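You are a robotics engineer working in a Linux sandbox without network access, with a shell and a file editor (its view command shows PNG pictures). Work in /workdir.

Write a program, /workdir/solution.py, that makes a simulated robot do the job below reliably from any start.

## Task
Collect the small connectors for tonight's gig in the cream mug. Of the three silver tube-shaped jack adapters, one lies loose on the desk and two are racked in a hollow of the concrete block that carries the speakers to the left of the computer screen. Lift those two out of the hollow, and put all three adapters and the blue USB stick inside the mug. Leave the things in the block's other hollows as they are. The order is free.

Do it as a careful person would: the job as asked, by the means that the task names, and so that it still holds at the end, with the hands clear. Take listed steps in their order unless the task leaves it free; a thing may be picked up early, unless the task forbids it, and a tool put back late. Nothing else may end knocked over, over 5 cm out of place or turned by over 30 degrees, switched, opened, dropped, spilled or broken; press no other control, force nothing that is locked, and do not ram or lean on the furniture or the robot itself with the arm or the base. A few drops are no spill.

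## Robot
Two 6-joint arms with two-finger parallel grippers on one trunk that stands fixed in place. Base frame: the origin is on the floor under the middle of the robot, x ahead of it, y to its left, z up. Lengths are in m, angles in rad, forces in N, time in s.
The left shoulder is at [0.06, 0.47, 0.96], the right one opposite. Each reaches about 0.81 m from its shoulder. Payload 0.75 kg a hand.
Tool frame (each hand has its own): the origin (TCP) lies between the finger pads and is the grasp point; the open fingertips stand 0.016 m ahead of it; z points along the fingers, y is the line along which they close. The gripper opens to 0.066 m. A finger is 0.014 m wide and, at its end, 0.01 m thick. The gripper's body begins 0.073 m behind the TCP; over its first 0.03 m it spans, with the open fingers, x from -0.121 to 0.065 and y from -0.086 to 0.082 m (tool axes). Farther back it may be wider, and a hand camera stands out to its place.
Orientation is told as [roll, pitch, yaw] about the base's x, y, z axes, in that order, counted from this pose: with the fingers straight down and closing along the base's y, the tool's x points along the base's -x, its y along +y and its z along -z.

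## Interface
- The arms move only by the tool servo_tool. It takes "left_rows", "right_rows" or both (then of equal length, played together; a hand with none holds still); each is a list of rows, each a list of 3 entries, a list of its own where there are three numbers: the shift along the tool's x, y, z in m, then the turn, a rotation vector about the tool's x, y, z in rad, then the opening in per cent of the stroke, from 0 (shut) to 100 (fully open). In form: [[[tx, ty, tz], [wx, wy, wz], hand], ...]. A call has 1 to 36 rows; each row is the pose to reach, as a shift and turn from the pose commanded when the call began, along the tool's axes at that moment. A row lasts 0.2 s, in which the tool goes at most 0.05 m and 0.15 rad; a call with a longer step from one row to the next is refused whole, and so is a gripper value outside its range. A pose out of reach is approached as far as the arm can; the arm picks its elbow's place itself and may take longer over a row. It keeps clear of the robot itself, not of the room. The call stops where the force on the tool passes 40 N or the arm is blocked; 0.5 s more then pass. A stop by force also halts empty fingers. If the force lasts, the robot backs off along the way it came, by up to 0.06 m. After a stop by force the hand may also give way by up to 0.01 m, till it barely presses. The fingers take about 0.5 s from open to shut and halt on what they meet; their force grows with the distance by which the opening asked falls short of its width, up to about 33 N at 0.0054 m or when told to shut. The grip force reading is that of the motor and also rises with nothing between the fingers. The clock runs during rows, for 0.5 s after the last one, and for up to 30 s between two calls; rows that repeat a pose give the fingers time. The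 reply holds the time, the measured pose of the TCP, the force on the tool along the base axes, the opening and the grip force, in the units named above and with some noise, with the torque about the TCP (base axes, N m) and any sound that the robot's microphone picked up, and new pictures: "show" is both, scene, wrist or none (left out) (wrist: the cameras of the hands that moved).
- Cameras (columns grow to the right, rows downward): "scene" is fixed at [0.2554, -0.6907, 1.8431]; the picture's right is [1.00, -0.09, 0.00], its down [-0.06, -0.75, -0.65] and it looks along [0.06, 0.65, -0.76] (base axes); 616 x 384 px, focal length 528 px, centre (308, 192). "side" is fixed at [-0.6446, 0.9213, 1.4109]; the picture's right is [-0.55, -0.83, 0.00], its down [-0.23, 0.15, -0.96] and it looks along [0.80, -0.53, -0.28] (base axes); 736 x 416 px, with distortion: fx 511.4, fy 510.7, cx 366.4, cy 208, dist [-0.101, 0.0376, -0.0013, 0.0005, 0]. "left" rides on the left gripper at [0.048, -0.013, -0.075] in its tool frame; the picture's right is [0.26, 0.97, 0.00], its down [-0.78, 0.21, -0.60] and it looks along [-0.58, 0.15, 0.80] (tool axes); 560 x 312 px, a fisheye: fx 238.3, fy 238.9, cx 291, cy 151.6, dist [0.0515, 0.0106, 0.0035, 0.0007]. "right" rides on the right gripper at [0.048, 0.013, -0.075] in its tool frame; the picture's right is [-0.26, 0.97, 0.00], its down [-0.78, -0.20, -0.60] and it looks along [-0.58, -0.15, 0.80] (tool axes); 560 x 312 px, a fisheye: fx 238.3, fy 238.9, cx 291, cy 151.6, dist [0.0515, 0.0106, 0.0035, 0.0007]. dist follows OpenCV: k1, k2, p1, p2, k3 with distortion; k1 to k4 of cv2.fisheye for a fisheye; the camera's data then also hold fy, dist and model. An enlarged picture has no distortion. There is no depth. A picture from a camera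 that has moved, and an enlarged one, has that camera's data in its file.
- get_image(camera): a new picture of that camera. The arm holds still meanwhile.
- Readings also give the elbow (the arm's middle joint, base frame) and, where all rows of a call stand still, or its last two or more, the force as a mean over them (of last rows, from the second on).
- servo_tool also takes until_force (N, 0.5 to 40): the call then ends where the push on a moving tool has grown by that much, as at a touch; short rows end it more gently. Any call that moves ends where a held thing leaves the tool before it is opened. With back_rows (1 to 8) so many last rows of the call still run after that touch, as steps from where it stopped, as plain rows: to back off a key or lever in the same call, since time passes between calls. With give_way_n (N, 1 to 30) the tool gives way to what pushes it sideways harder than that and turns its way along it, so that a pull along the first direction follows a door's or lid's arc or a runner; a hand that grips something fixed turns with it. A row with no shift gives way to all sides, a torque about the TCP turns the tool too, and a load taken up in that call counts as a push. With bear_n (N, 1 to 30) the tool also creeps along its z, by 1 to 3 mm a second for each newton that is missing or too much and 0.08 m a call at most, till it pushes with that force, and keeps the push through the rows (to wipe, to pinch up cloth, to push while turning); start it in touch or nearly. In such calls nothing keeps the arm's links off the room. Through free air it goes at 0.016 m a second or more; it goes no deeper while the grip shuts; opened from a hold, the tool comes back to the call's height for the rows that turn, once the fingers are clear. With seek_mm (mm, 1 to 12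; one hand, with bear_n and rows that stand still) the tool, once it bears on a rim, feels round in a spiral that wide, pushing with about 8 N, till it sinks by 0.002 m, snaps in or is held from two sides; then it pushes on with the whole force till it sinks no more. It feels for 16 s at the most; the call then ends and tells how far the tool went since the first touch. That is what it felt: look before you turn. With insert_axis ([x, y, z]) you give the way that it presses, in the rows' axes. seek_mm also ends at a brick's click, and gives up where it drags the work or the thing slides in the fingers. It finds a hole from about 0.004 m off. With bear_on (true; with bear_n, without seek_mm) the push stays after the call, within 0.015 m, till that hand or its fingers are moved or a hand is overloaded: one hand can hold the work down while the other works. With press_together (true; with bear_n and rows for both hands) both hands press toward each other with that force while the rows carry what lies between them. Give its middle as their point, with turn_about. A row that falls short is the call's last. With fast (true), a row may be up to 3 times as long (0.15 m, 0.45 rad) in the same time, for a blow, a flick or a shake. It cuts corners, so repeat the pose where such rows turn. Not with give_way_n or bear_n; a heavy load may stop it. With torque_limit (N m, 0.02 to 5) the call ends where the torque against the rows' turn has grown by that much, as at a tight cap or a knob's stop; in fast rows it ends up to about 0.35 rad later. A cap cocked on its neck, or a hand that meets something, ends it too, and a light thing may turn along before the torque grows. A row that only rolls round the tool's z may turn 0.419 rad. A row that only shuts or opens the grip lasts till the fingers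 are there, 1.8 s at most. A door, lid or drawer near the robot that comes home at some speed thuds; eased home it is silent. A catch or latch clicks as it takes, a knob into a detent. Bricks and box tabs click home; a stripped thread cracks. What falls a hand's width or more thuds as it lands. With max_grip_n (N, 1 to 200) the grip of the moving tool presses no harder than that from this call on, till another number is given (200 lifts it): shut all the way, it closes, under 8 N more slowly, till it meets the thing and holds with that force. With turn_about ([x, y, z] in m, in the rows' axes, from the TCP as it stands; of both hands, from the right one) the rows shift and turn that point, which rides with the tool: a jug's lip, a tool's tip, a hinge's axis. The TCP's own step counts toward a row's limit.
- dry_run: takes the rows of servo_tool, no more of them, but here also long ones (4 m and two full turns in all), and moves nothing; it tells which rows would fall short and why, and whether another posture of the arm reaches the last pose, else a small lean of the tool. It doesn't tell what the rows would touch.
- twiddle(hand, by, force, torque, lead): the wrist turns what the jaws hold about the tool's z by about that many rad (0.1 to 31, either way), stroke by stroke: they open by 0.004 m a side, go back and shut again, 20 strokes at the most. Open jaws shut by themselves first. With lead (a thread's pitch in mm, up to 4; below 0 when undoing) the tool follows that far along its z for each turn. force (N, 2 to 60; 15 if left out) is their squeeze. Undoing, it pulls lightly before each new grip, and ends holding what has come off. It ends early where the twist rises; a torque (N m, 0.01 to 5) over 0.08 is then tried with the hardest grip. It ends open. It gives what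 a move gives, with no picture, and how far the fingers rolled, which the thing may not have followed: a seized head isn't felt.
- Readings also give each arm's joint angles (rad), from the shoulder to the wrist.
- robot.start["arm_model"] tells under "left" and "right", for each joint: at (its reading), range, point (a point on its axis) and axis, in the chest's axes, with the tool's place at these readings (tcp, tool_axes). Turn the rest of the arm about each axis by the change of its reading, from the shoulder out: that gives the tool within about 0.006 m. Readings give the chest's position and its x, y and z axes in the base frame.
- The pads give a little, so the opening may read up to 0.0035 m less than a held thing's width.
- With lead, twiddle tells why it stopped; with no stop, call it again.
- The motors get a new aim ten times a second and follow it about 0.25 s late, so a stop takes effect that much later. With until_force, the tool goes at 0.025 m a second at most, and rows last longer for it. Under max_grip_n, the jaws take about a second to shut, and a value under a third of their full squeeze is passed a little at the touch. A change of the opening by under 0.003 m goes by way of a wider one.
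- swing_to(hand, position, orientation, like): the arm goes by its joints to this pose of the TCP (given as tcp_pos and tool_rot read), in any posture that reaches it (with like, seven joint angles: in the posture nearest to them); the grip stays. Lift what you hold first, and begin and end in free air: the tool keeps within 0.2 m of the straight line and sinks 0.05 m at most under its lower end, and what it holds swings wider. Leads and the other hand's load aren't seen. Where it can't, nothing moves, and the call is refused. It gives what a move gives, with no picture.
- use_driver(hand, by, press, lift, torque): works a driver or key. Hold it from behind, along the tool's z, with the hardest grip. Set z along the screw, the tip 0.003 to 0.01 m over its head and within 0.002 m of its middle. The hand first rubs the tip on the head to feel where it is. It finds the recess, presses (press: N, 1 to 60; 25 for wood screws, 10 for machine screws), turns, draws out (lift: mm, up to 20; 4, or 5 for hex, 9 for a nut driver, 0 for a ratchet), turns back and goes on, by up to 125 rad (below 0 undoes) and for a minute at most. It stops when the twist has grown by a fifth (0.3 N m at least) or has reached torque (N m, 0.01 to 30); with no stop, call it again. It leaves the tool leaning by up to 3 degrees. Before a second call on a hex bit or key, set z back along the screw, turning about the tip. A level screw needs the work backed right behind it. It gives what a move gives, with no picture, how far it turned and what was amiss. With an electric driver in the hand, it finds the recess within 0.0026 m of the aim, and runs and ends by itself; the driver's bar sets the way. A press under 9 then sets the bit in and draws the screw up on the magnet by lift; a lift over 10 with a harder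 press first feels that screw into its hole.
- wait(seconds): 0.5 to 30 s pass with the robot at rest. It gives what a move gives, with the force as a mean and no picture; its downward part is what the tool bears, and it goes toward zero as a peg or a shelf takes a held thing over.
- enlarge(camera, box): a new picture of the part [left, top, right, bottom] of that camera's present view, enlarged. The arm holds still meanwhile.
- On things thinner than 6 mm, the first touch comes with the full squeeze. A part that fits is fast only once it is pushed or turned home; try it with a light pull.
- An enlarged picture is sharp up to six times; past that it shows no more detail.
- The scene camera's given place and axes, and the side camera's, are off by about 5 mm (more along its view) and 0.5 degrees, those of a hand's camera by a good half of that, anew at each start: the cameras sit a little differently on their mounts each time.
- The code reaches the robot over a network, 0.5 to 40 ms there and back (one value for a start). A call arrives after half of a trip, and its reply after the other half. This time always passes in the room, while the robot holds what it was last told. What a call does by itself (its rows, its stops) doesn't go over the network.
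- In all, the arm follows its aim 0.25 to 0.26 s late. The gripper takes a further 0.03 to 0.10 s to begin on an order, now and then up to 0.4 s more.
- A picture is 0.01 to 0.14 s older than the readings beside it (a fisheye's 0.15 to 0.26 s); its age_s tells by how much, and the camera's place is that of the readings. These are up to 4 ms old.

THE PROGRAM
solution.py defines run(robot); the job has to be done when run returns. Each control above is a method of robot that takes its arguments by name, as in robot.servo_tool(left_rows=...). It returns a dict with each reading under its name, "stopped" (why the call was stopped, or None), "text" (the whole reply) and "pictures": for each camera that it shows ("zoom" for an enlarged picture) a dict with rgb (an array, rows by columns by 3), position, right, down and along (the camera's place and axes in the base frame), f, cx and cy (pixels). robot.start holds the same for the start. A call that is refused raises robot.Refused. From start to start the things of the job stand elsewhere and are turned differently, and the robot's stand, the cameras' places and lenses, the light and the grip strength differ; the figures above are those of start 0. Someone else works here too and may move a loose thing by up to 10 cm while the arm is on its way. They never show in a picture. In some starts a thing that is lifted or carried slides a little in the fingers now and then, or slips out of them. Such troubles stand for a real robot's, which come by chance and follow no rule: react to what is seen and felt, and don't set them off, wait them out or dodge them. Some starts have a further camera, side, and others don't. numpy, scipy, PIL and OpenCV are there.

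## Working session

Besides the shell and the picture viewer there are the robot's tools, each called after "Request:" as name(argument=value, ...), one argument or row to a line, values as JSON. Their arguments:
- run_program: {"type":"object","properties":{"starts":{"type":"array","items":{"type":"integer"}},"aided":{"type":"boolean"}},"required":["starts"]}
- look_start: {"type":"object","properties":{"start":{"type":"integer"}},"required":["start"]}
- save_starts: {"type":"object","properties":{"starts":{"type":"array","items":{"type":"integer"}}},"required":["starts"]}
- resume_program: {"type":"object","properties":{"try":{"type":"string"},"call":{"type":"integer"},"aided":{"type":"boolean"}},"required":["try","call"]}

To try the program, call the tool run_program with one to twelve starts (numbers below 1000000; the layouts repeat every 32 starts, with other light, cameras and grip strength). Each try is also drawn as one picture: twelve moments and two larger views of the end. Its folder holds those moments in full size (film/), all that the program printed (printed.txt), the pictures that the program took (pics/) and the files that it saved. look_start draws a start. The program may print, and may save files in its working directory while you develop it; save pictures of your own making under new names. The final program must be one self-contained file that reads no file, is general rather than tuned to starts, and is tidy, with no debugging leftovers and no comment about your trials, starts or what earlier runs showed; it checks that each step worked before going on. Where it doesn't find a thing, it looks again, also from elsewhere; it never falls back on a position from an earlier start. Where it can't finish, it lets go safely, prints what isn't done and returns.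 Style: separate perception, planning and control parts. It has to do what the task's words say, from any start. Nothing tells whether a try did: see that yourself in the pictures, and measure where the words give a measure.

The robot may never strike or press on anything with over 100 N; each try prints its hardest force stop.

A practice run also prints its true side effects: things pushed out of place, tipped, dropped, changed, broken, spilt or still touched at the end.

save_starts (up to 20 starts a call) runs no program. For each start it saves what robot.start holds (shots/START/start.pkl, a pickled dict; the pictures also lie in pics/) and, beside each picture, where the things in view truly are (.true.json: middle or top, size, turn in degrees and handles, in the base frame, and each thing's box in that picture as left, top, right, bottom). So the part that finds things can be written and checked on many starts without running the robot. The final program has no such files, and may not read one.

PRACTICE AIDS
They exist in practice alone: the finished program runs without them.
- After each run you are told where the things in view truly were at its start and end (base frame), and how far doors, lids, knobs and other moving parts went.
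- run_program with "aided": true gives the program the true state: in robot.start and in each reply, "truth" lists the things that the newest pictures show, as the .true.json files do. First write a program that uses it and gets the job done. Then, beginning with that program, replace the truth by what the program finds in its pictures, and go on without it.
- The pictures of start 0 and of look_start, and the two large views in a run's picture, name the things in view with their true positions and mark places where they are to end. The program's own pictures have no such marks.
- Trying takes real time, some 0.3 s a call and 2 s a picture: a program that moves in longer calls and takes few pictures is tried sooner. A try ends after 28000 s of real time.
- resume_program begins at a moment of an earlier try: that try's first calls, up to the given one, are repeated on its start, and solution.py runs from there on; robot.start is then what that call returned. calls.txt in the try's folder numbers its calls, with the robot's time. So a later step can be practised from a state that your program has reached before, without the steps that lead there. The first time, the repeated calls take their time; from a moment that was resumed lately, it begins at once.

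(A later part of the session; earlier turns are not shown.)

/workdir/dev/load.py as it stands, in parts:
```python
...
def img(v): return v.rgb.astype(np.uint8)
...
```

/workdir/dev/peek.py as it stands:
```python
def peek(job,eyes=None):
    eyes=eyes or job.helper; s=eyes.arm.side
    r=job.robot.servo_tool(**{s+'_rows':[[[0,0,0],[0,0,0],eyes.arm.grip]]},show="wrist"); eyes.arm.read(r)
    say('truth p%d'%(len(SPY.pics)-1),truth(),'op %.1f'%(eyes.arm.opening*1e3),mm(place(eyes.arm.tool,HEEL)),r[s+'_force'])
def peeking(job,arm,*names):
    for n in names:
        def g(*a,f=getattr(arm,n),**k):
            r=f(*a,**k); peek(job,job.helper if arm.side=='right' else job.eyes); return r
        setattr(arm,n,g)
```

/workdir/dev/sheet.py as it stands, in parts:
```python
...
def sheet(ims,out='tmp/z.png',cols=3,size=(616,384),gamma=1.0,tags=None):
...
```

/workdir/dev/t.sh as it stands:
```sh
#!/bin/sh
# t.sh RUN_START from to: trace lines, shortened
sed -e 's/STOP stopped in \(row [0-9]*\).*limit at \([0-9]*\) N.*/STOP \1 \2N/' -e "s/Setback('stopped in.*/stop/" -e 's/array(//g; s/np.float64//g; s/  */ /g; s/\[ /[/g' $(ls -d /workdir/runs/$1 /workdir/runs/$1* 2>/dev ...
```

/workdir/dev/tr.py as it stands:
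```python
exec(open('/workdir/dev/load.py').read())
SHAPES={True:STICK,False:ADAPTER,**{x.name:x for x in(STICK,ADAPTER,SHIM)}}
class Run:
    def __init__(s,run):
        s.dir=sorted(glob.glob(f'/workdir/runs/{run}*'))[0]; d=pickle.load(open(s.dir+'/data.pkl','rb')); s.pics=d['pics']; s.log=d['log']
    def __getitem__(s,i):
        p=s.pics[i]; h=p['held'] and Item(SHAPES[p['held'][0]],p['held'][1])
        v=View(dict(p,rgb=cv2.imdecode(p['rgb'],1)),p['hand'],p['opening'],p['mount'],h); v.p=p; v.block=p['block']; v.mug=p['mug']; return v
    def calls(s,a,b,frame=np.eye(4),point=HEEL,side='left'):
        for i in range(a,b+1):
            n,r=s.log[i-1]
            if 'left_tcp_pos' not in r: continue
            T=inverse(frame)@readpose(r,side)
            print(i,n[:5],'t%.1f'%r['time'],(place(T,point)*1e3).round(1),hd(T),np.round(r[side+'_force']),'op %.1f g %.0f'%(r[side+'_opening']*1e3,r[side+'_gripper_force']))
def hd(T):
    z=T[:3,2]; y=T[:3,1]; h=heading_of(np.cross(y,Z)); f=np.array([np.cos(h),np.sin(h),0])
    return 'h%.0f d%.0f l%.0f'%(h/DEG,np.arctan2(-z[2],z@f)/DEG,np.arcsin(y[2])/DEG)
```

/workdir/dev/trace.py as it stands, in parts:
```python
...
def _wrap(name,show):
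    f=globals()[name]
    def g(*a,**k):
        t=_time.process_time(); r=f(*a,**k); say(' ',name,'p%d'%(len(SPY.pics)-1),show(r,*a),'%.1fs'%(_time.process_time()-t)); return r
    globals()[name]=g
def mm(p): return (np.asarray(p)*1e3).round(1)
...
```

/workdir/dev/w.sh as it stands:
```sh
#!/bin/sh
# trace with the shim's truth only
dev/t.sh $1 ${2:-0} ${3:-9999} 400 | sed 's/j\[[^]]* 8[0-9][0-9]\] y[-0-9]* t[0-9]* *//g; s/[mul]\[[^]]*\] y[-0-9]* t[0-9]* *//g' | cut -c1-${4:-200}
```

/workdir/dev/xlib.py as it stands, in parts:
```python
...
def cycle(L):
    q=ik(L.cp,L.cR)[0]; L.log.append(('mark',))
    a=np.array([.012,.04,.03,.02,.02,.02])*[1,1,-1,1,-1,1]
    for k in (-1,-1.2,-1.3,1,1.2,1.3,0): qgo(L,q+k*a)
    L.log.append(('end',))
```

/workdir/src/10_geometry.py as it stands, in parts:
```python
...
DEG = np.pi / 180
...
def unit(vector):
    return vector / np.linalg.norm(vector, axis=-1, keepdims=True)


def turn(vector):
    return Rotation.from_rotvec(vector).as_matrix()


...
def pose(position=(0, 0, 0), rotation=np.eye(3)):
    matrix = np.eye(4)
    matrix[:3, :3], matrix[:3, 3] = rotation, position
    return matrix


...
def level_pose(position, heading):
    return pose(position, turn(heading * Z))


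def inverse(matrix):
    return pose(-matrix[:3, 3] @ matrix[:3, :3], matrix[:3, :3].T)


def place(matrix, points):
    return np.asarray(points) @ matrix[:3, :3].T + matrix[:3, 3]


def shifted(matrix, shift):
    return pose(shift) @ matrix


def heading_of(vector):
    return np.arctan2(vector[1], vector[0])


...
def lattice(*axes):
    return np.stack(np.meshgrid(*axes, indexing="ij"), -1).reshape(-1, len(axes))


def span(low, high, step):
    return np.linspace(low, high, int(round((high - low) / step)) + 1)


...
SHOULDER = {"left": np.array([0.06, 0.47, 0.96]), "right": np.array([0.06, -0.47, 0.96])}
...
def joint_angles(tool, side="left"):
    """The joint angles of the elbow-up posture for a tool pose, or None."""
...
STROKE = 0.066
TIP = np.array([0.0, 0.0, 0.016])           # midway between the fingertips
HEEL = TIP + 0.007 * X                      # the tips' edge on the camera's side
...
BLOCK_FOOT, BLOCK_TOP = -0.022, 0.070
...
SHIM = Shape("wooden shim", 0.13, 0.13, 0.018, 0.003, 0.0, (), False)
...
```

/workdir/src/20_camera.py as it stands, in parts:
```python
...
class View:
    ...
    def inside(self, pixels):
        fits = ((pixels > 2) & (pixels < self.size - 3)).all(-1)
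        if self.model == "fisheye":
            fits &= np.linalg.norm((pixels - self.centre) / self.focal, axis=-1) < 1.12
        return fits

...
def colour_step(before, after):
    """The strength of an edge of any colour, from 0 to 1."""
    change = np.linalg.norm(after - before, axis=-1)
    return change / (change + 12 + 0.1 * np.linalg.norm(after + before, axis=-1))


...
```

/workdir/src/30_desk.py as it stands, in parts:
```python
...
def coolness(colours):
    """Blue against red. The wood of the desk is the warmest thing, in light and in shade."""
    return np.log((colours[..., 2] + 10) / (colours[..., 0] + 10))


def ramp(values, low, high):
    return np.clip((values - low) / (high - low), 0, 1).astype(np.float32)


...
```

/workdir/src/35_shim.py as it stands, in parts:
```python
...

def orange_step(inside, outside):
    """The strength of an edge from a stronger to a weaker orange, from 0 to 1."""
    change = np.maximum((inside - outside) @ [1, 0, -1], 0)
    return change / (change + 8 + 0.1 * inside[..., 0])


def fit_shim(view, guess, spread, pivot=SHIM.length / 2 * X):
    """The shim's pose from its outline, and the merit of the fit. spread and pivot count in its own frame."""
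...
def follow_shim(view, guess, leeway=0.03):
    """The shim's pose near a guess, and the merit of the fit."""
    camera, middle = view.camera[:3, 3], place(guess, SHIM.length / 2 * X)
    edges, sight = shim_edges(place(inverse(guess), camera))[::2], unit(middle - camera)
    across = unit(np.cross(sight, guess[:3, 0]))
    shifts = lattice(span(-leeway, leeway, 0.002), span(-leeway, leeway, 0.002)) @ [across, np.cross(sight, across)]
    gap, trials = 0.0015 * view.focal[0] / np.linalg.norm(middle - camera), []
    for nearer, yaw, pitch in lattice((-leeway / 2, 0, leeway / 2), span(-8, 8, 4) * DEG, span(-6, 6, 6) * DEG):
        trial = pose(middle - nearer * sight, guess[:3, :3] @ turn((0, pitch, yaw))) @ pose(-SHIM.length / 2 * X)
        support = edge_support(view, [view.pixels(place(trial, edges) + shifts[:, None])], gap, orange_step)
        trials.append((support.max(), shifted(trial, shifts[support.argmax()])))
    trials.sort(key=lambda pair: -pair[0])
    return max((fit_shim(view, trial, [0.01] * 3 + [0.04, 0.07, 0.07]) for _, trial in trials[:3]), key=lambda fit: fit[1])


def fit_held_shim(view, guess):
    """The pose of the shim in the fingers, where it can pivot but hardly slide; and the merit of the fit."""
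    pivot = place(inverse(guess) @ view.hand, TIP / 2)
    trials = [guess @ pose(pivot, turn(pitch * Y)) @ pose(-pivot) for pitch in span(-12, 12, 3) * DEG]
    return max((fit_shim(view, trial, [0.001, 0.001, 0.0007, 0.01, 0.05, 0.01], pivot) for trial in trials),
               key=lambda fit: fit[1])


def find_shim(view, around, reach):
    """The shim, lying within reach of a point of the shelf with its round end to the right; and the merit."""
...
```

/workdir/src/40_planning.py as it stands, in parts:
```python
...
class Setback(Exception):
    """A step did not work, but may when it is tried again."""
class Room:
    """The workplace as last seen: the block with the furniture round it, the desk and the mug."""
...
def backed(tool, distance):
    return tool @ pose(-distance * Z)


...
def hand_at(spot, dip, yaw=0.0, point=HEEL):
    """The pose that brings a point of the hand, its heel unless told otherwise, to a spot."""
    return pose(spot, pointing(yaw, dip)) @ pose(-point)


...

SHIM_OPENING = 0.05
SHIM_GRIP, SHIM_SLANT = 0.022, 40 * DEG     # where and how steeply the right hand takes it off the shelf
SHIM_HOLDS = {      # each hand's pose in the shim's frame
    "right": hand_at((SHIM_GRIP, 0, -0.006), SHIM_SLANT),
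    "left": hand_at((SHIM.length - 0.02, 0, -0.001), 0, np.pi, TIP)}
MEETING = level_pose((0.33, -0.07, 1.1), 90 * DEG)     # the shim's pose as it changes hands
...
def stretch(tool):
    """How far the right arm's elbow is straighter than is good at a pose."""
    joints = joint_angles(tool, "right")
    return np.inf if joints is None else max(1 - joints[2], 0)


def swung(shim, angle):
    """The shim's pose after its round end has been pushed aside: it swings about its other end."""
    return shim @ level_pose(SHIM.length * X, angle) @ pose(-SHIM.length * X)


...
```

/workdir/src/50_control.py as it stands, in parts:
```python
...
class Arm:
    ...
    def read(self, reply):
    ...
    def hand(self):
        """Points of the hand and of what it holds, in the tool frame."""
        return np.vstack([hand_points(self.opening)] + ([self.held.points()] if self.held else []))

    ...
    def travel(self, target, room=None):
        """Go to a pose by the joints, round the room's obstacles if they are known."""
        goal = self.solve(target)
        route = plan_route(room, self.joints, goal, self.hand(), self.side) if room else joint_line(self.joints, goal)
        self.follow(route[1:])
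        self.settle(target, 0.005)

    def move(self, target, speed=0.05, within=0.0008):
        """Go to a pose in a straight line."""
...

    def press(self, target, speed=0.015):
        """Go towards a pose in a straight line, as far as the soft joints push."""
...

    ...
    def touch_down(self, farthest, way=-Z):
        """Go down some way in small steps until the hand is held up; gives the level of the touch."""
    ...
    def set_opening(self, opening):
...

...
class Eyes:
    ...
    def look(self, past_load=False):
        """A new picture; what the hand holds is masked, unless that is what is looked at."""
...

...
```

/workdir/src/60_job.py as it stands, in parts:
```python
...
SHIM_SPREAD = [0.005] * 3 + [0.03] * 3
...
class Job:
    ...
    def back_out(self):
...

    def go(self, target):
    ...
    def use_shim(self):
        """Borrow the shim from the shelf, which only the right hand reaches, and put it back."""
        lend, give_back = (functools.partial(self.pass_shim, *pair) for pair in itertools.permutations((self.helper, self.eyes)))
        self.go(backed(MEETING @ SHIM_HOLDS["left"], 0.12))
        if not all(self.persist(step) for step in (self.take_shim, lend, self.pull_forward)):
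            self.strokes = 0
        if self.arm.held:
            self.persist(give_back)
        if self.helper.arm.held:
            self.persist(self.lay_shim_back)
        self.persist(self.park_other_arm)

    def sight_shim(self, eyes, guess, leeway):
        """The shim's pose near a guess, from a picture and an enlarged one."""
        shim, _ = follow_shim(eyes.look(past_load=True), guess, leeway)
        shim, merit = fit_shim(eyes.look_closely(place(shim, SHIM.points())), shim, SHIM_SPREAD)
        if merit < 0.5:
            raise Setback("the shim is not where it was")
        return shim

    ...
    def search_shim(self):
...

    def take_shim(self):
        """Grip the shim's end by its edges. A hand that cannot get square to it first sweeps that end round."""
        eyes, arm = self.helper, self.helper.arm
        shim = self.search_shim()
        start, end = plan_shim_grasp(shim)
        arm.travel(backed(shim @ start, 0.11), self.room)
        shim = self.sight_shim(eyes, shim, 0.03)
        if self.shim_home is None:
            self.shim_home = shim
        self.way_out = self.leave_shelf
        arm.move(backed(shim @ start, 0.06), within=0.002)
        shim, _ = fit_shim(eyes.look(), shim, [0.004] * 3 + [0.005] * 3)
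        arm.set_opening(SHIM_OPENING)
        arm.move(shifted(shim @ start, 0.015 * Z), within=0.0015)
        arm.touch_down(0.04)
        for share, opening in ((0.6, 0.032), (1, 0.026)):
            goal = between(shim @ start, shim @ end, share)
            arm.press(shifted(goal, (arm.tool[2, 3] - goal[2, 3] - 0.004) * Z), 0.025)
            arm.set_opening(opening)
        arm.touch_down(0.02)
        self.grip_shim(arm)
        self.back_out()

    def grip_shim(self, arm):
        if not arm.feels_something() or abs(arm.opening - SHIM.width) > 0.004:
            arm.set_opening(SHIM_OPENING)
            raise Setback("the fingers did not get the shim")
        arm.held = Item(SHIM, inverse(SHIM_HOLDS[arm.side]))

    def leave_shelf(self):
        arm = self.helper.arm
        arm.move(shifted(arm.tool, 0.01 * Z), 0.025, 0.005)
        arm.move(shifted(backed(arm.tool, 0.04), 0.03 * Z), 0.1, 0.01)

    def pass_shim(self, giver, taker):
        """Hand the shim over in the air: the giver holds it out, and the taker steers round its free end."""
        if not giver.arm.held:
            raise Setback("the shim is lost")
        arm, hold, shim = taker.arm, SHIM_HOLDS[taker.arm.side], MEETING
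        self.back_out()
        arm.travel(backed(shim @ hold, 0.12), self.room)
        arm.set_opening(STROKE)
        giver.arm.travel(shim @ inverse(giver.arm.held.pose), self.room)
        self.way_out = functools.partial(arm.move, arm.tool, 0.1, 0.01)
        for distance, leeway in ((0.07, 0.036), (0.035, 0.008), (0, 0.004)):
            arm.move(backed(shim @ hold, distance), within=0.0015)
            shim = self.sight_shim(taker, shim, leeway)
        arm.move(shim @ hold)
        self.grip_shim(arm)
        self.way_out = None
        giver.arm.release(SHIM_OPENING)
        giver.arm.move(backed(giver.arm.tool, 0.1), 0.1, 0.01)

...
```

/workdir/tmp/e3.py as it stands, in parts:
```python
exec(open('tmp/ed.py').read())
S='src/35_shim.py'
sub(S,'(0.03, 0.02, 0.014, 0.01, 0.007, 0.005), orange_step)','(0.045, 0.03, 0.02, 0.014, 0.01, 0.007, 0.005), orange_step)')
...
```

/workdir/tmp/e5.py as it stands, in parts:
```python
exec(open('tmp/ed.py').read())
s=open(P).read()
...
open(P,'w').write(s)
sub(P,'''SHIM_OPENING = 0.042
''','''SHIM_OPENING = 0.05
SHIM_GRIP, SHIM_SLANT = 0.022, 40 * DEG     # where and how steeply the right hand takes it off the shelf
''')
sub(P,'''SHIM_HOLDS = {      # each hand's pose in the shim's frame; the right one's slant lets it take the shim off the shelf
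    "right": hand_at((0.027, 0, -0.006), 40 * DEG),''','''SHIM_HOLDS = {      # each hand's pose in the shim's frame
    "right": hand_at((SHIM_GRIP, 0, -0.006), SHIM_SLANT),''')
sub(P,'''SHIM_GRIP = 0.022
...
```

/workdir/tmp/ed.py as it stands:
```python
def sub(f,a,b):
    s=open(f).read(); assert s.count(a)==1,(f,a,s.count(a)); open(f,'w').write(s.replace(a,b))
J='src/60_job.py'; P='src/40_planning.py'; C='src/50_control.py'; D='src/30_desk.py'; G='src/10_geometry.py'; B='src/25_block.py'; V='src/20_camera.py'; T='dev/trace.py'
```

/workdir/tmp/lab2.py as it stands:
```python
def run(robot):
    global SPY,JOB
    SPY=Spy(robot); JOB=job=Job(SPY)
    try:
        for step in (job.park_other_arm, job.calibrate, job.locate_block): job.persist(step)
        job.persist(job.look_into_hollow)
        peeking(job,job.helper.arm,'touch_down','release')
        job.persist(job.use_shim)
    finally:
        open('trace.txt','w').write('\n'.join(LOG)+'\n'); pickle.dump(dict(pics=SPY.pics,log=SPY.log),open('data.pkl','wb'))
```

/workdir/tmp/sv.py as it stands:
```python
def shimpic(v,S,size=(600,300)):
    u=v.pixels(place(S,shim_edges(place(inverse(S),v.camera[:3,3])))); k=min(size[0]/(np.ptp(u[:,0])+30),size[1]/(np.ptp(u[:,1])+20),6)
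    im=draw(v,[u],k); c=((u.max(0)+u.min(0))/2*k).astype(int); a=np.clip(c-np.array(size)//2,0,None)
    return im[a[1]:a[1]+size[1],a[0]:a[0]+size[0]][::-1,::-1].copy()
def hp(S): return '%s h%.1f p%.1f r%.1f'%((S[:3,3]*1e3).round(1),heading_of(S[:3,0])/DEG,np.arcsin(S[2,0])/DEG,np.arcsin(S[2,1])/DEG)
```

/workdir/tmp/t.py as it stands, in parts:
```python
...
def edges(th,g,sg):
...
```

```bash
cd /workdir; cp -r src tmp/src_c11; cat > tmp/e.py <<'EOF'
exec(open('tmp/ed.py').read())
import re
S='src/35_shim.py'
def resub(f,a,b):
    s=open(f).read(); s2,n=re.subn(a,lambda m:b,s,flags=re.S); assert n==1,(a,n); open(f,'w').write(s2)
resub(S,r'def orange_step.*?inside\[\.\.\., 0\]\)\n','''def shim_step(inside, outside):
    """The strength of an edge round orange wood, which may glare white, from 0 to 1."""
    paler = np.maximum((inside - outside) @ [1, 0, -1], 0)
    wooden = np.maximum(ramp(-coolness(inside), 0.7, 1.2), ramp(inside[..., 1], 170, 230))
    return np.maximum(paler / (paler + 8 + 0.1 * inside[..., 0]), 0.8 * colour_step(inside, outside)) * (0.3 + 0.7 * wooden)
''')
s=open(S).read().replace('orange_step','shim_step').replace('span(-6, 6, 6) * DEG','span(-8, 8, 4) * DEG').replace('trials[:3]','trials[:5]'); open(S,'w').write(s)
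resub(P,r'SHIM_OPENING = 0.05\n.*?MEETING = [^\n]*\n','''SHIM_OPENING = 0.04
SHIM_HOLDS = {      # each hand's pose in the shim's frame
    "right": hand_at((0.022, 0, -0.006), 40 * DEG),
    "left": hand_at((SHIM.length - 0.02, 0, -0.001), 0, np.pi, TIP)}
MEETINGS = [        # the shim's poses for changing hands
    pose((0.33, -0.07, 1.1), turn(heading * DEG * Z) @ turn(-rise * DEG * Y)) for heading, rise in ((90, 6), (100, 0))]
''')
resub(P,r'def swung\(.*?def plan_stroke','''def swung(shim, angle, about=SHIM.length):
    """The shim's pose after its round end has gone aside; pushed there, it swings about its other end."""
    return shim @ level_pose(about * X, angle) @ pose(-about * X)


def plan_swing(shim):
    """How far the shim has to swing to the front before the right hand can get square to its end."""
    for angle in span(0, -40, -4) * DEG:
        if stretch(swung(shim, angle) @ SHIM_HOLDS["right"]) < 0.1:
            return angle
    raise Setback("the shim is out of reach")


def plan_rake(shim, angle):
    """Two poses of the shut right hand in the shim's frame: behind its end, and with that end drawn round."""
    spot, yaw = np.array([0.02, -0.029, -SHIM.height / 2]), heading_of(place(inverse(shim), SHOULDER["right"])) + np.pi
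    behind = min((hand_at(spot, dip, yaw) for dip in span(40, 24, -2) * DEG), key=lambda tool: stretch(shim @ tool))
    if stretch(shim @ behind) > 0.25:
        raise Setback("the shim is out of reach")
    return behind, shifted(behind, place(swung(np.eye(4), angle), spot + 0.012 * Y) - spot)


def plan_shim_return(home):
    """The pose for laying the shim back: as near to the one it had as the right hand reaches with ease."""
    nearer = unit((SHOULDER["right"] - home[:3, 3]) * [1, 1, 0])
    options = [(np.hypot(angle, 13 * shift), shifted(swung(home, angle, SHIM.length / 2), shift * nearer))
               for angle, shift in lattice(span(0, -22, -2) * DEG, span(0, 0.033, 0.003))]
    return min(options, key=lambda option: option[0] + stretch(option[1] @ SHIM_HOLDS["right"]))[1]


def plan_stroke''')
resub(J,r'    def take_shim\(self\):.*?    def grip_shim','''    def take_shim(self):
        """Grip the shim's end by its edges. If the hand cannot get square to that end, it rakes it nearer first."""
        arm, shim = self.helper.arm, self.search_shim()
        angle = plan_swing(shim)
        if angle:
            behind, drawn = plan_rake(shim, angle)
            shim = self.land_at_shim(shim, behind, 0)
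            arm.press(shifted(shim @ drawn, (arm.tool[2, 3] - (shim @ drawn)[2, 3] - 0.004) * Z), 0.025)
            self.back_out()
        self.land_at_shim(swung(shim, angle), shifted(SHIM_HOLDS[arm.side], 0.004 * Z), SHIM_OPENING)
        arm.set_opening(SHIM.width + 0.008)
        arm.touch_down(0.02)
        self.grip_shim(arm)
        self.back_out()

    def land_at_shim(self, shim, tool, opening):
        """Steer the right hand down on the shelf, to a pose in the shim's frame; gives the shim's pose."""
        eyes, arm = self.helper, self.helper.arm
        arm.travel(backed(shim @ tool, 0.11), self.room)
        arm.set_opening(STROKE)
        shim = self.sight_shim(eyes, shim, 0.03)
        if self.shim_home is None:
            self.shim_home = shim
        self.way_out = self.leave_shelf
        arm.move(backed(shim @ tool, 0.06), within=0.002)
        shim, _ = fit_shim(eyes.look(), shim, [0.004] * 3 + [0.005] * 3)
        arm.set_opening(opening)
        arm.move(shifted(shim @ tool, 0.015 * Z), within=0.0015)
        arm.touch_down(0.04)
        return shim

    def grip_shim''')
sub(J,'self.go(backed(MEETING @ SHIM_HOLDS["left"], 0.12))','self.go(backed(MEETINGS[0] @ SHIM_HOLDS["left"], 0.12))')
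sub(J,'SHIM_HOLDS[taker.arm.side], MEETING\n','SHIM_HOLDS[taker.arm.side], next(meetings)\n')
sub(J,'def pass_shim(self, giver, taker):','def pass_shim(self, giver, taker, meetings):')
sub(J,'''        lend, give_back = (functools.partial(self.pass_shim, *pair) for pair in itertools.permutations((self.helper, self.eyes)))
''','''        lend, give_back = (functools.partial(self.pass_shim, *pair, itertools.cycle(MEETINGS))
                           for pair in ((self.helper, self.eyes), (self.eyes, self.helper)))
''')
sub(J,'''        if merit < 0.5:
            raise Setback("the shim is not where it was")''','''        if merit < 0.65:
            raise Setback("the shim is not where it was")''')
resub(G,r'def between\(.*?\n\n\n','')
resub(T,r"_wrap\('plan_shim_grasp'[^\n]*\n","_wrap('plan_rake',lambda r,S,a:['%.0f'%(a/DEG)]+[(hd(S@T),mm(place(T,HEEL)),round(stretch(S@T),2)) for T in r])\n_wrap('fit_shim',lambda r,*a:'%s %.2f'%(hp(r[0]),r[1]))\n_fs=fit_shim\n")
sub(T,"_wrap('fit_shim',lambda r,*a:'%s %.2f'%(hp(r[0]),r[1]))\n_fs=fit_shim\n","")
EOF
python3 tmp/e.py; grep -n "between(" src/*; cat > tmp/a.py <<'EOF'
exec(open('dev/tr.py').read()); exec(open('tmp/sv.py').read())
for M in MEETINGS:
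    for s in('left','right'): print(s,[joint_angles(backed(M@SHIM_HOLDS[s],d),s).round(2) for d in(0,.12)])
for dx,dy in((0,-.05),(0,0),(0,.05),(.05,0),(.05,.05),(.05,.1),(.1,0),(.1,.05),(.11,.05),(.15,.1)):
    S=level_pose((.645+dx,-.215+dy,.9735),76*DEG)@pose(-.065*X)
    try: an=plan_swing(S); a,b=plan_rake(S,an)
    except Setback as e: print(e); continue
    r=plan_shim_return(S)
    print(dx,dy,'swing %.0f'%(an/DEG),hd(S@a),'| return move %.0f mm turn %.0f stretch %.2f'%(1e3*np.linalg.norm(place(r,.065*X)-place(S,.065*X)),heading_of(r[:3,0])/DEG-76,stretch(r@SHIM_HOLDS['right'])), *[joint_angles(t,'right').round(2)[2:5] for t in(S@a,S@b,backed(S@a,.11))])
# shelf pictures
for run,ix in(('055_start0',(11,)),('055_start1',(12,24)),('055_start9',(11,14))):
    R=Run(run)
    for i in ix:
        v=R[i]; S,m=find_shim(v,place(Room(v.block).frame,(0.07,-.47,BLOCK_FOOT)),.12); print(run,i,hp(S),'%.2f'%m)
for run,ix in(('055_start0',(12,)),('055_start1',(13,25))):
    R=Run(run)
    for i in ix:
        v=R[i]; S,m=follow_shim(v,level_pose((.64+.1*(run[-1]=='1'),-.28,.97),80*DEG),.03); S2,m2=fit_shim(R[i+1],S,SHIM_SPREAD); print(run,i,hp(S2),'%.2f %.2f'%(m,m2))
R=Run('053')
for i in (5,7,22):
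    v=R[i]; v.held=None; S,m=fit_held_shim(v,v.hand@inverse(SHIM_HOLDS['left'])); print(i,'%.2f'%m,((inverse(v.hand)@S)[:3,3]*1e3).round(1))
EOF
python3 tmp/a.py
```

```text
left [array([ 0.67,  0.04,  1.95,  1.78,  0.92, -2.03]), array([ 0.34, -0.16,  2.14,  1.61,  1.21, -1.97])]
right [array([-0.74,  0.03,  1.66, -0.9 ,  0.9 ,  1.21]), array([-0.5 , -0.17,  1.66, -0.89,  1.21,  1.2 ])]
left [array([ 0.8 , -0.02,  2.16,  2.24,  0.8 , -2.42]), array([ 0.48, -0.3 ,  2.46,  1.97,  1.04, -2.27])]
right [array([-0.73,  0.12,  1.49, -0.81,  1.13,  1.22]), array([-0.51,  0.  ,  1.38, -0.82,  1.44,  1.21])]
0 -0.05 swing 0 h14 d40 l0 | return move 0 mm turn 0 stretch 0.00 [1.47 0.02 0.38] [1.53 0.05 0.36] [1.71 0.02 0.47]
0 0 swing 0 h19 d40 l0 | return move 0 mm turn 0 stretch 0.02 [1.4  0.   0.41] [1.45 0.03 0.39] [1.65 0.01 0.49]
0 0.05 swing 0 h23 d40 l0 | return move 3 mm turn -2 stretch 0.00 [ 1.29 -0.01  0.45] [1.35 0.02 0.43] [ 1.58 -0.01  0.51]
0.05 0 swing -12 h17 d40 l0 | return move 9 mm turn -14 stretch 0.00 [1.1  0.01 0.53] [1.3  0.07 0.45] [1.43 0.01 0.55]
0.05 0.05 swing -12 h21 d38 l0 | return move 12 mm turn -16 stretch 0.00 [ 1.02 -0.    0.52] [1.23 0.07 0.43] [ 1.41 -0.    0.5 ]
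0.05 0.1 swing -20 h25 d32 l0 | return move 15 mm turn -20 stretch 0.01 [ 1.01 -0.01  0.39] [1.28 0.19 0.28] [ 1.48 -0.02  0.31]
0.1 0 swing -24 h16 d28 l0 | return move 27 mm turn -22 stretch 0.08 [1.   0.02 0.3 ] [1.33 0.39 0.16] [1.52 0.03 0.19]
0.1 0.05 swing -28 h20 d24 l0 | return move 33 mm turn -22 stretch 0.11 [0.95 0.   0.23] [1.31 0.87 0.1 ] [1.53 0.01 0.07]
0.11 0.05 swing -36 h20 d24 l0 | return move 33 mm turn -22 stretch 0.21 [0.87 0.   0.27] [1.3  0.96 0.12] [1.48 0.01 0.09]
the shim is out of reach
055_start0 11 [ 654.1 -284.7  964.6] h82.5 p-0.6 r0.6 0.98
055_start1 12 [ 740.3 -277.6  972.5] h80.4 p1.6 r2.6 0.88
055_start1 24 [ 740.8 -277.9  972.1] h80.5 p1.8 r2.3 0.88
055_start9 11 [ 751.3 -220.7  973.1] h83.6 p-1.4 r-0.2 0.95
055_start9 14 [ 744.5 -221.4  978.2] h81.3 p-3.1 r-0.3 0.94
055_start0 12 [ 634.  -274.5  954.4] h78.4 p-4.5 r-0.8 0.85 0.83
055_start1 13 [ 739.8 -277.7  974.1] h78.9 p1.1 r-0.5 0.90 0.97
055_start1 25 [ 752.8 -272.6  967.2] h81.9 p2.9 r-1.9 0.86 0.72
5 0.83 [ -2.5   0.8 125.8]
7 0.79 [ -2.7   0.8 125.8]
22 0.84 [  0.5   0.7 125.9]
```

```bash
cd /workdir; cat >> tmp/ed.py <<'EOF'
import re
S='src/35_shim.py'
def resub(f,a,b):
    s=open(f).read(); s2,n=re.subn(a,lambda m:b,s,flags=re.S); assert n==1,(a,n); open(f,'w').write(s2)
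EOF
cat > tmp/e.py <<'EOF'
exec(open('tmp/ed.py').read())
resub(P,r'def plan_swing\(.*?def plan_shim_return','''def plan_rake(shim):
    """The pose of the shut right hand just behind the shim's end, in the shim's frame; as steep as is in reach."""
    options = [hand_at((0.02, -0.028, -SHIM.height / 2), dip, -75 * DEG) for dip in span(40, 22, -2) * DEG]
    return min(options, key=lambda tool: stretch(shim @ tool))


def plan_swing(shim):
    """How far the shim has to swing to the front before the right hand can get square to its end."""
    for angle in span(0, -36, -4) * DEG:
        if stretch(swung(shim, angle) @ SHIM_HOLDS["right"]) < 0.12 and stretch(shim @ plan_rake(shim)) < 0.3:
            return angle
    raise Setback("the shim is out of reach")


def raked(tool, angle):
    """Where a hand that stands behind the shim's end has to go to swing it by that angle."""
    heel = place(tool, HEEL)
    return shifted(tool, place(swung(np.eye(4), angle), heel + 0.012 * Y) - heel)


def plan_shim_return''')
resub(J,r'    def take_shim\(self\):.*?    def grip_shim','''    def take_shim(self):
        """Grip the shim's end by its edges. If the hand cannot get square to that end, it rakes it nearer first."""
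        arm, shim = self.helper.arm, self.search_shim()
        shim = self.stand_before_shim(shim, plan_rake(shim))
        if self.shim_home is None:
            self.shim_home = shim
        angle, rake, hold = plan_swing(shim), plan_rake(shim), shifted(SHIM_HOLDS[arm.side], 0.004 * Z)
        if angle:
            drawn = self.land_at_shim(shim, rake, 0) @ raked(rake, angle)
            arm.press(shifted(drawn, (arm.tool[2, 3] - drawn[2, 3] - 0.004) * Z), 0.025)
            self.back_out()
        self.land_at_shim(self.stand_before_shim(swung(shim, angle), hold), hold, SHIM_OPENING)
        arm.set_opening(SHIM.width + 0.008)
        arm.touch_down(0.02)
        self.grip_shim(arm)
        self.back_out()

    def stand_before_shim(self, shim, tool):
        """Look at the shim from where the way to a pose in its frame begins."""
        self.helper.arm.travel(backed(shim @ tool, 0.11), self.room)
        self.helper.arm.set_opening(STROKE)
        return self.sight_shim(self.helper, shim, 0.03)

    def land_at_shim(self, shim, tool, opening):
        """Steer the right hand down on the shelf, to a pose in the shim's frame; gives the shim's pose."""
        arm, self.way_out = self.helper.arm, self.leave_shelf
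        arm.move(backed(shim @ tool, 0.06), within=0.002)
        shim, _ = fit_shim(self.helper.look(), shim, [0.004] * 3 + [0.005] * 3)
        arm.set_opening(opening)
        arm.move(shifted(shim @ tool, 0.015 * Z), within=0.0015)
        arm.touch_down(0.04)
        return shim

    def grip_shim''')
resub(T,r"_wrap\('plan_rake'[^\n]*\n","_wrap('plan_swing',lambda r,S:'%.0f rake %s %.2f'%(r/DEG,hd(S@plan_rake(S)),stretch(S@plan_rake(S))))\n")
EOF
python3 tmp/e.py; cat > tmp/a.py <<'EOF'
exec(open('dev/tr.py').read()); exec(open('tmp/sv.py').read())
for dx,dy in((0,-.05),(0,0),(0,.05),(.05,0),(.05,.05),(.05,.1),(.1,0),(.1,.05),(.11,.05),(.15,.1)):
    S=level_pose((.645+dx,-.215+dy,.9735),76*DEG)@pose(-.065*X)
    try: an=plan_swing(S); a=plan_rake(S); b=raked(a,an)
    except Setback as e: print(e); continue
    print(dx,dy,'swing %.0f'%(an/DEG),hd(S@a), *[joint_angles(t,'right').round(2)[2:5] for t in(S@a,S@b,backed(S@a,.11))])
EOF
python3 tmp/a.py; sed -i "s/peeking(job,job.helper.arm,'touch_down','release')/peeking(job,job.helper.arm,'touch_down','release'); peeking(job,job,'leave_shelf') if 0 else 0/" tmp/lab2.py; ./mk.sh dev/trace.py dev/peek.py tmp/lab2.py
```

```text
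0 -0.05 swing 0 h1 d40 l0 [1.45 0.54 0.47] [1.5  0.58 0.47] [1.67 0.54 0.59]
0 0 swing 0 h1 d40 l0 [1.34 0.62 0.56] [1.4  0.65 0.55] [1.58 0.63 0.67]
0 0.05 swing 0 h1 d40 l0 [1.2  0.65 0.66] [1.26 0.68 0.65] [1.45 0.67 0.76]
0.05 0 swing -12 h1 d40 l0 [1.04 0.48 0.65] [1.24 0.58 0.6 ] [1.36 0.53 0.7 ]
0.05 0.05 swing -12 h1 d34 l0 [1.01 0.71 0.61] [1.2  0.84 0.58] [1.39 0.82 0.65]
0.05 0.1 swing -16 h1 d22 l0 [1.03 1.23 0.56] [1.23 1.38 0.59] [1.49 1.41 0.64]
0.1 0 swing -24 h1 d24 l0 [1.02 1.   0.39] [1.32 1.34 0.4 ] [1.52 1.32 0.41]
0.1 0.05 swing -28 h1 d22 l0 [0.87 1.05 0.48] [1.22 1.37 0.5 ] [1.43 1.38 0.5 ]
0.11 0.05 swing -32 h1 d22 l0 [0.78 0.97 0.5 ] [1.18 1.34 0.51] [1.39 1.35 0.5 ]
the shim is out of reach
```

Request:
run_program(
  starts=[1,9,3],
  aided=true,
)

```text
start 1: the program ran to its end; ended at 172 s after 67 calls; force stops 0; side effects: none; picture: runs/056_start1/film.png
truly, at the start (base frame, m): jack adapter middle [0.692, 0.283, 1.0], turned -58.0 degrees; mug middle [0.464, 0.033, 0.847], turned -85.0 degrees; jack adapter middle [0.714, 0.25, 1.0], turned -60.0 degrees; jack adapter middle [0.524, 0.13, 0.806], turned -90.0 degrees; usb stick middle [0.596, 0.07, 0.804], turned -90.0 degrees; piano c 2 key middle [0.442, -0.048, 0.73], turned to -0.0 degrees (shut 0.0, open 3.0); piano d 2 key middle [0.443, -0.072, 0.731], turned to -0.0 degrees (shut 0.0, open 3.0); piano e 2 key middle [0.442, -0.096, 0.73], turned to -0.0 degrees (shut 0.0, open 3.0); piano f 2 key middle [0.441, -0.119, 0.73], turned to -0.0 degrees (shut 0.0, open 3.0); floor lamp switch middle [0.635, 0.93, 0.991], turned to 24.0 degrees (shut 0.0, open 24.0); piano g 2 key middle [0.442, -0.142, 0.73], turned to -0.0 degrees (shut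 0.0, open 3.0); piano a 2 key middle [0.442, -0.167, 0.73], turned to -0.0 degrees (shut 0.0, open 3.0); piano b 2 key middle [0.441, -0.19, 0.73], turned to -0.0 degrees (shut 0.0, open 3.0); piano c 3 key middle [0.442, -0.213, 0.73], turned to -0.0 degrees (shut 0.0, open 3.0); piano d 3 key middle [0.443, -0.237, 0.731], turned to -0.0 degrees (shut 0.0, open 3.0); shift key middle [0.508, -0.299, 0.809], slid to -0.0 (shut 0.0, open 0.002)
truly, at the end (base frame, m): jack adapter middle [0.692, 0.283, 1.0], turned -58.0 degrees; mug middle [0.464, 0.033, 0.847], turned -85.0 degrees; jack adapter middle [0.714, 0.25, 1.0], turned -60.0 degrees; jack adapter middle [0.524, 0.13, 0.806], turned -90.0 degrees; usb stick middle [0.596, 0.07, 0.804], turned -90.0 degrees; recorder record button middle [0.622, 0.242, 0.875], slid to -0.0 (shut 0.0, open 0.002); recorder play button middle [0.618, 0.26, 0.875], slid to -0.0 (shut 0.0, open 0.002); recorder check button middle [0.614, 0.278, 0.875], slid to -0.0 (shut 0.0, open 0.002); recorder new button middle [0.61, 0.296, 0.875], slid to -0.0 (shut 0.0, open 0.002); recorder power button middle [0.606, 0.314, 0.875], slid to -0.0 (shut 0.0, open 0.002); portable recorder middle [0.638, 0.283, 0.848], turned -78.0 degrees; pocket tuner middle [0.761, 0.176, 1.013], turned -59.0 degrees; left key middle [0.483, -0.561, 0.807], slid to -0.0 (shut 0.0, open 0.002); down key middle [0.482, -0.58, 0.807], slid to -0.0 (shut 0.0, open 0.002); ctrl key middle [0.484, -0.529, 0.807], slid to -0.0 (shut 0.0, open 0.002); right key middle [0.482, -0.599, 0.807], slid to -0.0 (shut 0.0, open 0.002)
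truly, parts that move: piano c 2 key turns from 0 (shut) to 3 (open) degrees: -0 at the start, -0 to -0 on the way, -0 at the end; piano d 2 key turns from 0 (shut) to 3 (open) degrees: -0 at the start, -0 to -0 on the way, -0 at the end; piano e 2 key turns from 0 (shut) to 3 (open) degrees: -0 at the start, -0 to -0 on the way, -0 at the end; piano f 2 key turns from 0 (shut) to 3 (open) degrees: -0 at the start, -0 to -0 on the way, -0 at the end; floor lamp switch turns from 0 (shut) to 24 (open) degrees: 24 at the start, 24 to 24 on the way, 24 at the end; piano g 2 key turns from 0 (shut) to 3 (open) degrees: -0 at the start, -0 to -0 on the way, -0 at the end; piano a 2 key turns from 0 (shut) to 3 (open) degrees: -0 at the start, -0 to -0 on the way, -0 at the end; piano b 2 key turns from 0 (shut) to 3 (open) degrees: -0 at the start, -0 to -0 on the way, -0 at the end
Setback: the shim is not where it was
Setback: the shim is not where it was
Setback: the shim is not where it was
Setback: the shim is not where it was
Setback: the shim is not where it was

start 9: the program ran to its end; ended at 163 s after 67 calls; force stops 0; side effects: none; picture: runs/056_start9/film.png
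truly, at the start (base frame, m): jack adapter middle [0.692, 0.333, 1.0], turned -58.0 degrees; mug middle [0.485, 0.039, 0.847], turned -140.0 degrees; jack adapter middle [0.714, 0.3, 1.0], turned -60.0 degrees; jack adapter middle [0.524, 0.18, 0.806], turned -90.0 degrees; usb stick middle [0.596, 0.12, 0.804], turned -90.0 degrees; ctrl key middle [0.49, -0.239, 0.807], slid to -0.0 (shut 0.0, open 0.002); fn key middle [0.489, -0.263, 0.807], slid to -0.0 (shut 0.0, open 0.002); shift key middle [0.508, -0.249, 0.809], slid to -0.0 (shut 0.0, open 0.002); floor lamp switch middle [0.635, 0.98, 0.991], turned to 24.0 degrees (shut 0.0, open 24.0); alt key middle [0.489, -0.286, 0.807], slid to -0.0 (shut 0.0, open 0.002); caps key middle [0.526, -0.245, 0.81], slid to -0.0 (shut 0.0, open 0.002); piano g 2 key middle [0.442, -0.093, 0.73], turned to -0.0 degrees (shut 0.0, open 3.0); piano a 2 key middle [0.442, -0.117, 0.73], turned to -0.0 degrees (shut 0.0, open 3.0); piano f 2 key middle [0.441, -0.069, 0.73], turned to -0.0 degrees (shut 0.0, open 3.0); piano b 2 key middle [0.441, -0.141, 0.73], turned to -0.0 degrees (shut 0.0, open 3.0); z key middle [0.507, -0.279, 0.809], slid to -0.0 (shut 0.0, open 0.002)
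truly, at the end (base frame, m): jack adapter middle [0.692, 0.333, 1.0], turned -58.0 degrees; mug middle [0.485, 0.039, 0.847], turned -140.0 degrees; jack adapter middle [0.714, 0.3, 1.0], turned -60.0 degrees; jack adapter middle [0.524, 0.18, 0.806], turned -90.0 degrees; usb stick middle [0.596, 0.12, 0.804], turned -90.0 degrees; recorder record button middle [0.622, 0.292, 0.875], slid to -0.0 (shut 0.0, open 0.002); recorder play button middle [0.618, 0.31, 0.875], slid to -0.0 (shut 0.0, open 0.002); recorder check button middle [0.614, 0.328, 0.875], slid to -0.0 (shut 0.0, open 0.002); recorder new button middle [0.61, 0.346, 0.875], slid to -0.0 (shut 0.0, open 0.002); recorder power button middle [0.606, 0.364, 0.875], slid to -0.0 (shut 0.0, open 0.002); pocket tuner middle [0.761, 0.226, 1.013], turned -59.0 degrees; right key middle [0.482, -0.549, 0.807], slid to -0.0 (shut 0.0, open 0.002); down key middle [0.482, -0.53, 0.807], slid to -0.0 (shut 0.0, open 0.002); pad 0 key middle [0.481, -0.581, 0.807], slid to -0.0 (shut 0.0, open 0.002); left key middle [0.483, -0.511, 0.807], slid to -0.0 (shut 0.0, open 0.002); portable recorder middle [0.638, 0.333, 0.848], turned -78.0 degrees
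truly, parts that move: ctrl key slides from 0 (shut) to 2 (open) mm: -0 at the start, -0 to -0 on the way, -0 at the end; fn key slides from 0 (shut) to 2 (open) mm: -0 at the start, -0 to -0 on the way, -0 at the end; shift key slides from 0 (shut) to 2 (open) mm: -0 at the start, -0 to -0 on the way, -0 at the end; floor lamp switch turns from 0 (shut) to 24 (open) degrees: 24 at the start, 24 to 24 on the way, 24 at the end; alt key slides from 0 (shut) to 2 (open) mm: -0 at the start, -0 to -0 on the way, -0 at the end; caps key slides from 0 (shut) to 2 (open) mm: -0 at the start, -0 to -0 on the way, -0 at the end; piano g 2 key turns from 0 (shut) to 3 (open) degrees: -0 at the start, -0 to -0 on the way, -0 at the end; piano a 2 key turns from 0 (shut) to 3 (open) degrees: -0 at the start, -0 to -0 on the way, -0 at the end
Setback: the shim is not where it was
Setback: the shim is not where it was
Setback: the shim is not where it was
Setback: the shim is not where it was
Setback: the shim is not where it was

start 3: the program ran to its end; ended at 196 s after 90 calls; force stops 0; side effects: none; picture: runs/056_start3/film.png
truly, at the start (base frame, m): jack adapter middle [0.642, 0.283, 1.0], turned -58.0 degrees; mug middle [0.461, -0.057, 0.847], turned 33.0 degrees; jack adapter middle [0.664, 0.25, 1.0], turned -60.0 degrees; jack adapter middle [0.474, 0.13, 0.806], turned -90.0 degrees; usb stick middle [0.546, 0.07, 0.804], turned -90.0 degrees; ctrl key middle [0.44, -0.289, 0.807], slid to -0.0 (shut 0.0, open 0.002); fn key middle [0.439, -0.313, 0.807], slid to -0.0 (shut 0.0, open 0.002); shift key middle [0.458, -0.299, 0.809], slid to -0.0 (shut 0.0, open 0.002); alt key middle [0.439, -0.336, 0.807], slid to -0.0 (shut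 0.0, open 0.002); caps key middle [0.476, -0.295, 0.81], slid to -0.0 (shut 0.0, open 0.002); z key middle [0.457, -0.329, 0.809], slid to -0.0 (shut 0.0, open 0.002); a key middle [0.475, -0.321, 0.81], slid to -0.0 (shut 0.0, open 0.002); x key middle [0.456, -0.348, 0.809], slid to -0.0 (shut 0.0, open 0.002); tab key middle [0.494, -0.293, 0.812], slid to -0.0 (shut 0.0, open 0.002); s key middle [0.475, -0.339, 0.81], slid to -0.0 (shut 0.0, open 0.002); q key middle [0.493, -0.316, 0.812], slid to -0.0 (shut 0.0, open 0.002)
truly, at the end (base frame, m): jack adapter middle [0.642, 0.283, 1.0], turned -58.0 degrees; mug middle [0.461, -0.057, 0.847], turned 33.0 degrees; jack adapter middle [0.664, 0.25, 1.0], turned -60.0 degrees; jack adapter middle [0.474, 0.13, 0.806], turned -90.0 degrees; usb stick middle [0.546, 0.07, 0.804], turned -90.0 degrees; recorder record button middle [0.572, 0.242, 0.875], slid to -0.0 (shut 0.0, open 0.002); recorder play button middle [0.568, 0.26, 0.875], slid to -0.0 (shut 0.0, open 0.002); recorder check button middle [0.564, 0.278, 0.875], slid to -0.0 (shut 0.0, open 0.002); recorder new button middle [0.56, 0.296, 0.875], slid to -0.0 (shut 0.0, open 0.002); recorder power button middle [0.556, 0.314, 0.875], slid to -0.0 (shut 0.0, open 0.002); pocket tuner middle [0.711, 0.176, 1.013], turned -59.0 degrees; portable recorder middle [0.588, 0.283, 0.848], turned -78.0 degrees; left key middle [0.433, -0.561, 0.807], slid to -0.0 (shut 0.0, open 0.002); down key middle [0.432, -0.58, 0.807], slid to -0.0 (shut 0.0, open 0.002); ctrl key middle [0.433, -0.529, 0.807], slid to -0.0 (shut 0.0, open 0.002); right key middle [0.432, -0.599, 0.807], slid to -0.0 (shut 0.0, open 0.002)
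truly, parts that move: ctrl key slides from 0 (shut) to 2 (open) mm: -0 at the start, -0 to -0 on the way, -0 at the end; fn key slides from 0 (shut) to 2 (open) mm: -0 at the start, -0 to -0 on the way, -0 at the end; shift key slides from 0 (shut) to 2 (open) mm: -0 at the start, -0 to -0 on the way, -0 at the end; alt key slides from 0 (shut) to 2 (open) mm: -0 at the start, -0 to -0 on the way, -0 at the end; caps key slides from 0 (shut) to 2 (open) mm: -0 at the start, -0 to -0 on the way, -0 at the end; z key slides from 0 (shut) to 2 (open) mm: -0 at the start, -0 to -0 on the way, -0 at the end; a key slides from 0 (shut) to 2 (open) mm: -0 at the start, -0 to -0 on the way, -0 at the end; x key slides from 0 (shut) to 2 (open) mm: -0 at the start, -0 to -0 on the way, -0 at the end
Setback: no shim was found on the shelf
Setback: no shim was found on the shelf
Setback: no shim was found on the shelf
Setback: no shim was found on the shelf
Setback: no shim was found on the shelf
```

```bash
cd /workdir; cat > tmp/a.py <<'EOF'
exec(open('dev/tr.py').read()); exec(open('tmp/sv.py').read())
ims=[]
for run in ('056_start1','056_start9','056_start3'):
    R=Run(run); ix=[i for i,p in enumerate(R.pics) if p['side']=='right'][:3]
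    for i in ix: ims.append(img(R[i])[::-1,::-1].copy())
    print(run,ix)
sheet(ims,cols=3,size=(560,312))
EOF
python3 tmp/a.py; for s in 1 9 3; do dev/w.sh 056_start$s 28 60 170| head -7; done
```

```text
056_start1 [11, 12, 13]
056_start9 [11, 12, 13]
056_start3 [11, 12, 13]
30 take_shim
33 find_shim p11 [747.5 -278.2 965.6] h83.5 p4.5 r1.3 0.93 1.9s
37 EXC in sight_shim Setback('the shim is not where it was')
37 take_shim
40 find_shim p14 [741.6 -277.6 971.7] h80.8 p1.8 r2.1 0.87 1.9s
44 EXC in sight_shim Setback('the shim is not where it was')
44 take_shim
29 take_shim
32 find_shim p11 [735.8 -223.1 985.1] h78.9 p-4.8 r0.6 0.95 1.9s
36 EXC in sight_shim Setback('the shim is not where it was')
36 take_shim
39 find_shim p14 [750.3 -220.7 973.7] h83.5 p-1.5 r-0.4 0.95 1.9s
43 EXC in sight_shim Setback('the shim is not where it was')
43 take_shim
28 take_shim
31 find_shim p11 [668.4 -283.7 976.4] h74.0 p-6.0 r-0.2 0.55 1.9s
34 find_shim p12 [662.4 -286.1 986.2] h74.0 p-7.4 r-0.4 0.59 1.8s
38 find_shim p13 [662.5 -282.9 985.5] h71.4 p-7.2 r-0.5 0.45 1.9s
41 find_shim p14 [654.9 -292.3 983.2] h73.5 p-6.5 r0.0 0.55 1.9s
41 EXC in take_shim Setback('no shim was found on the shelf')
41 take_shim
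```

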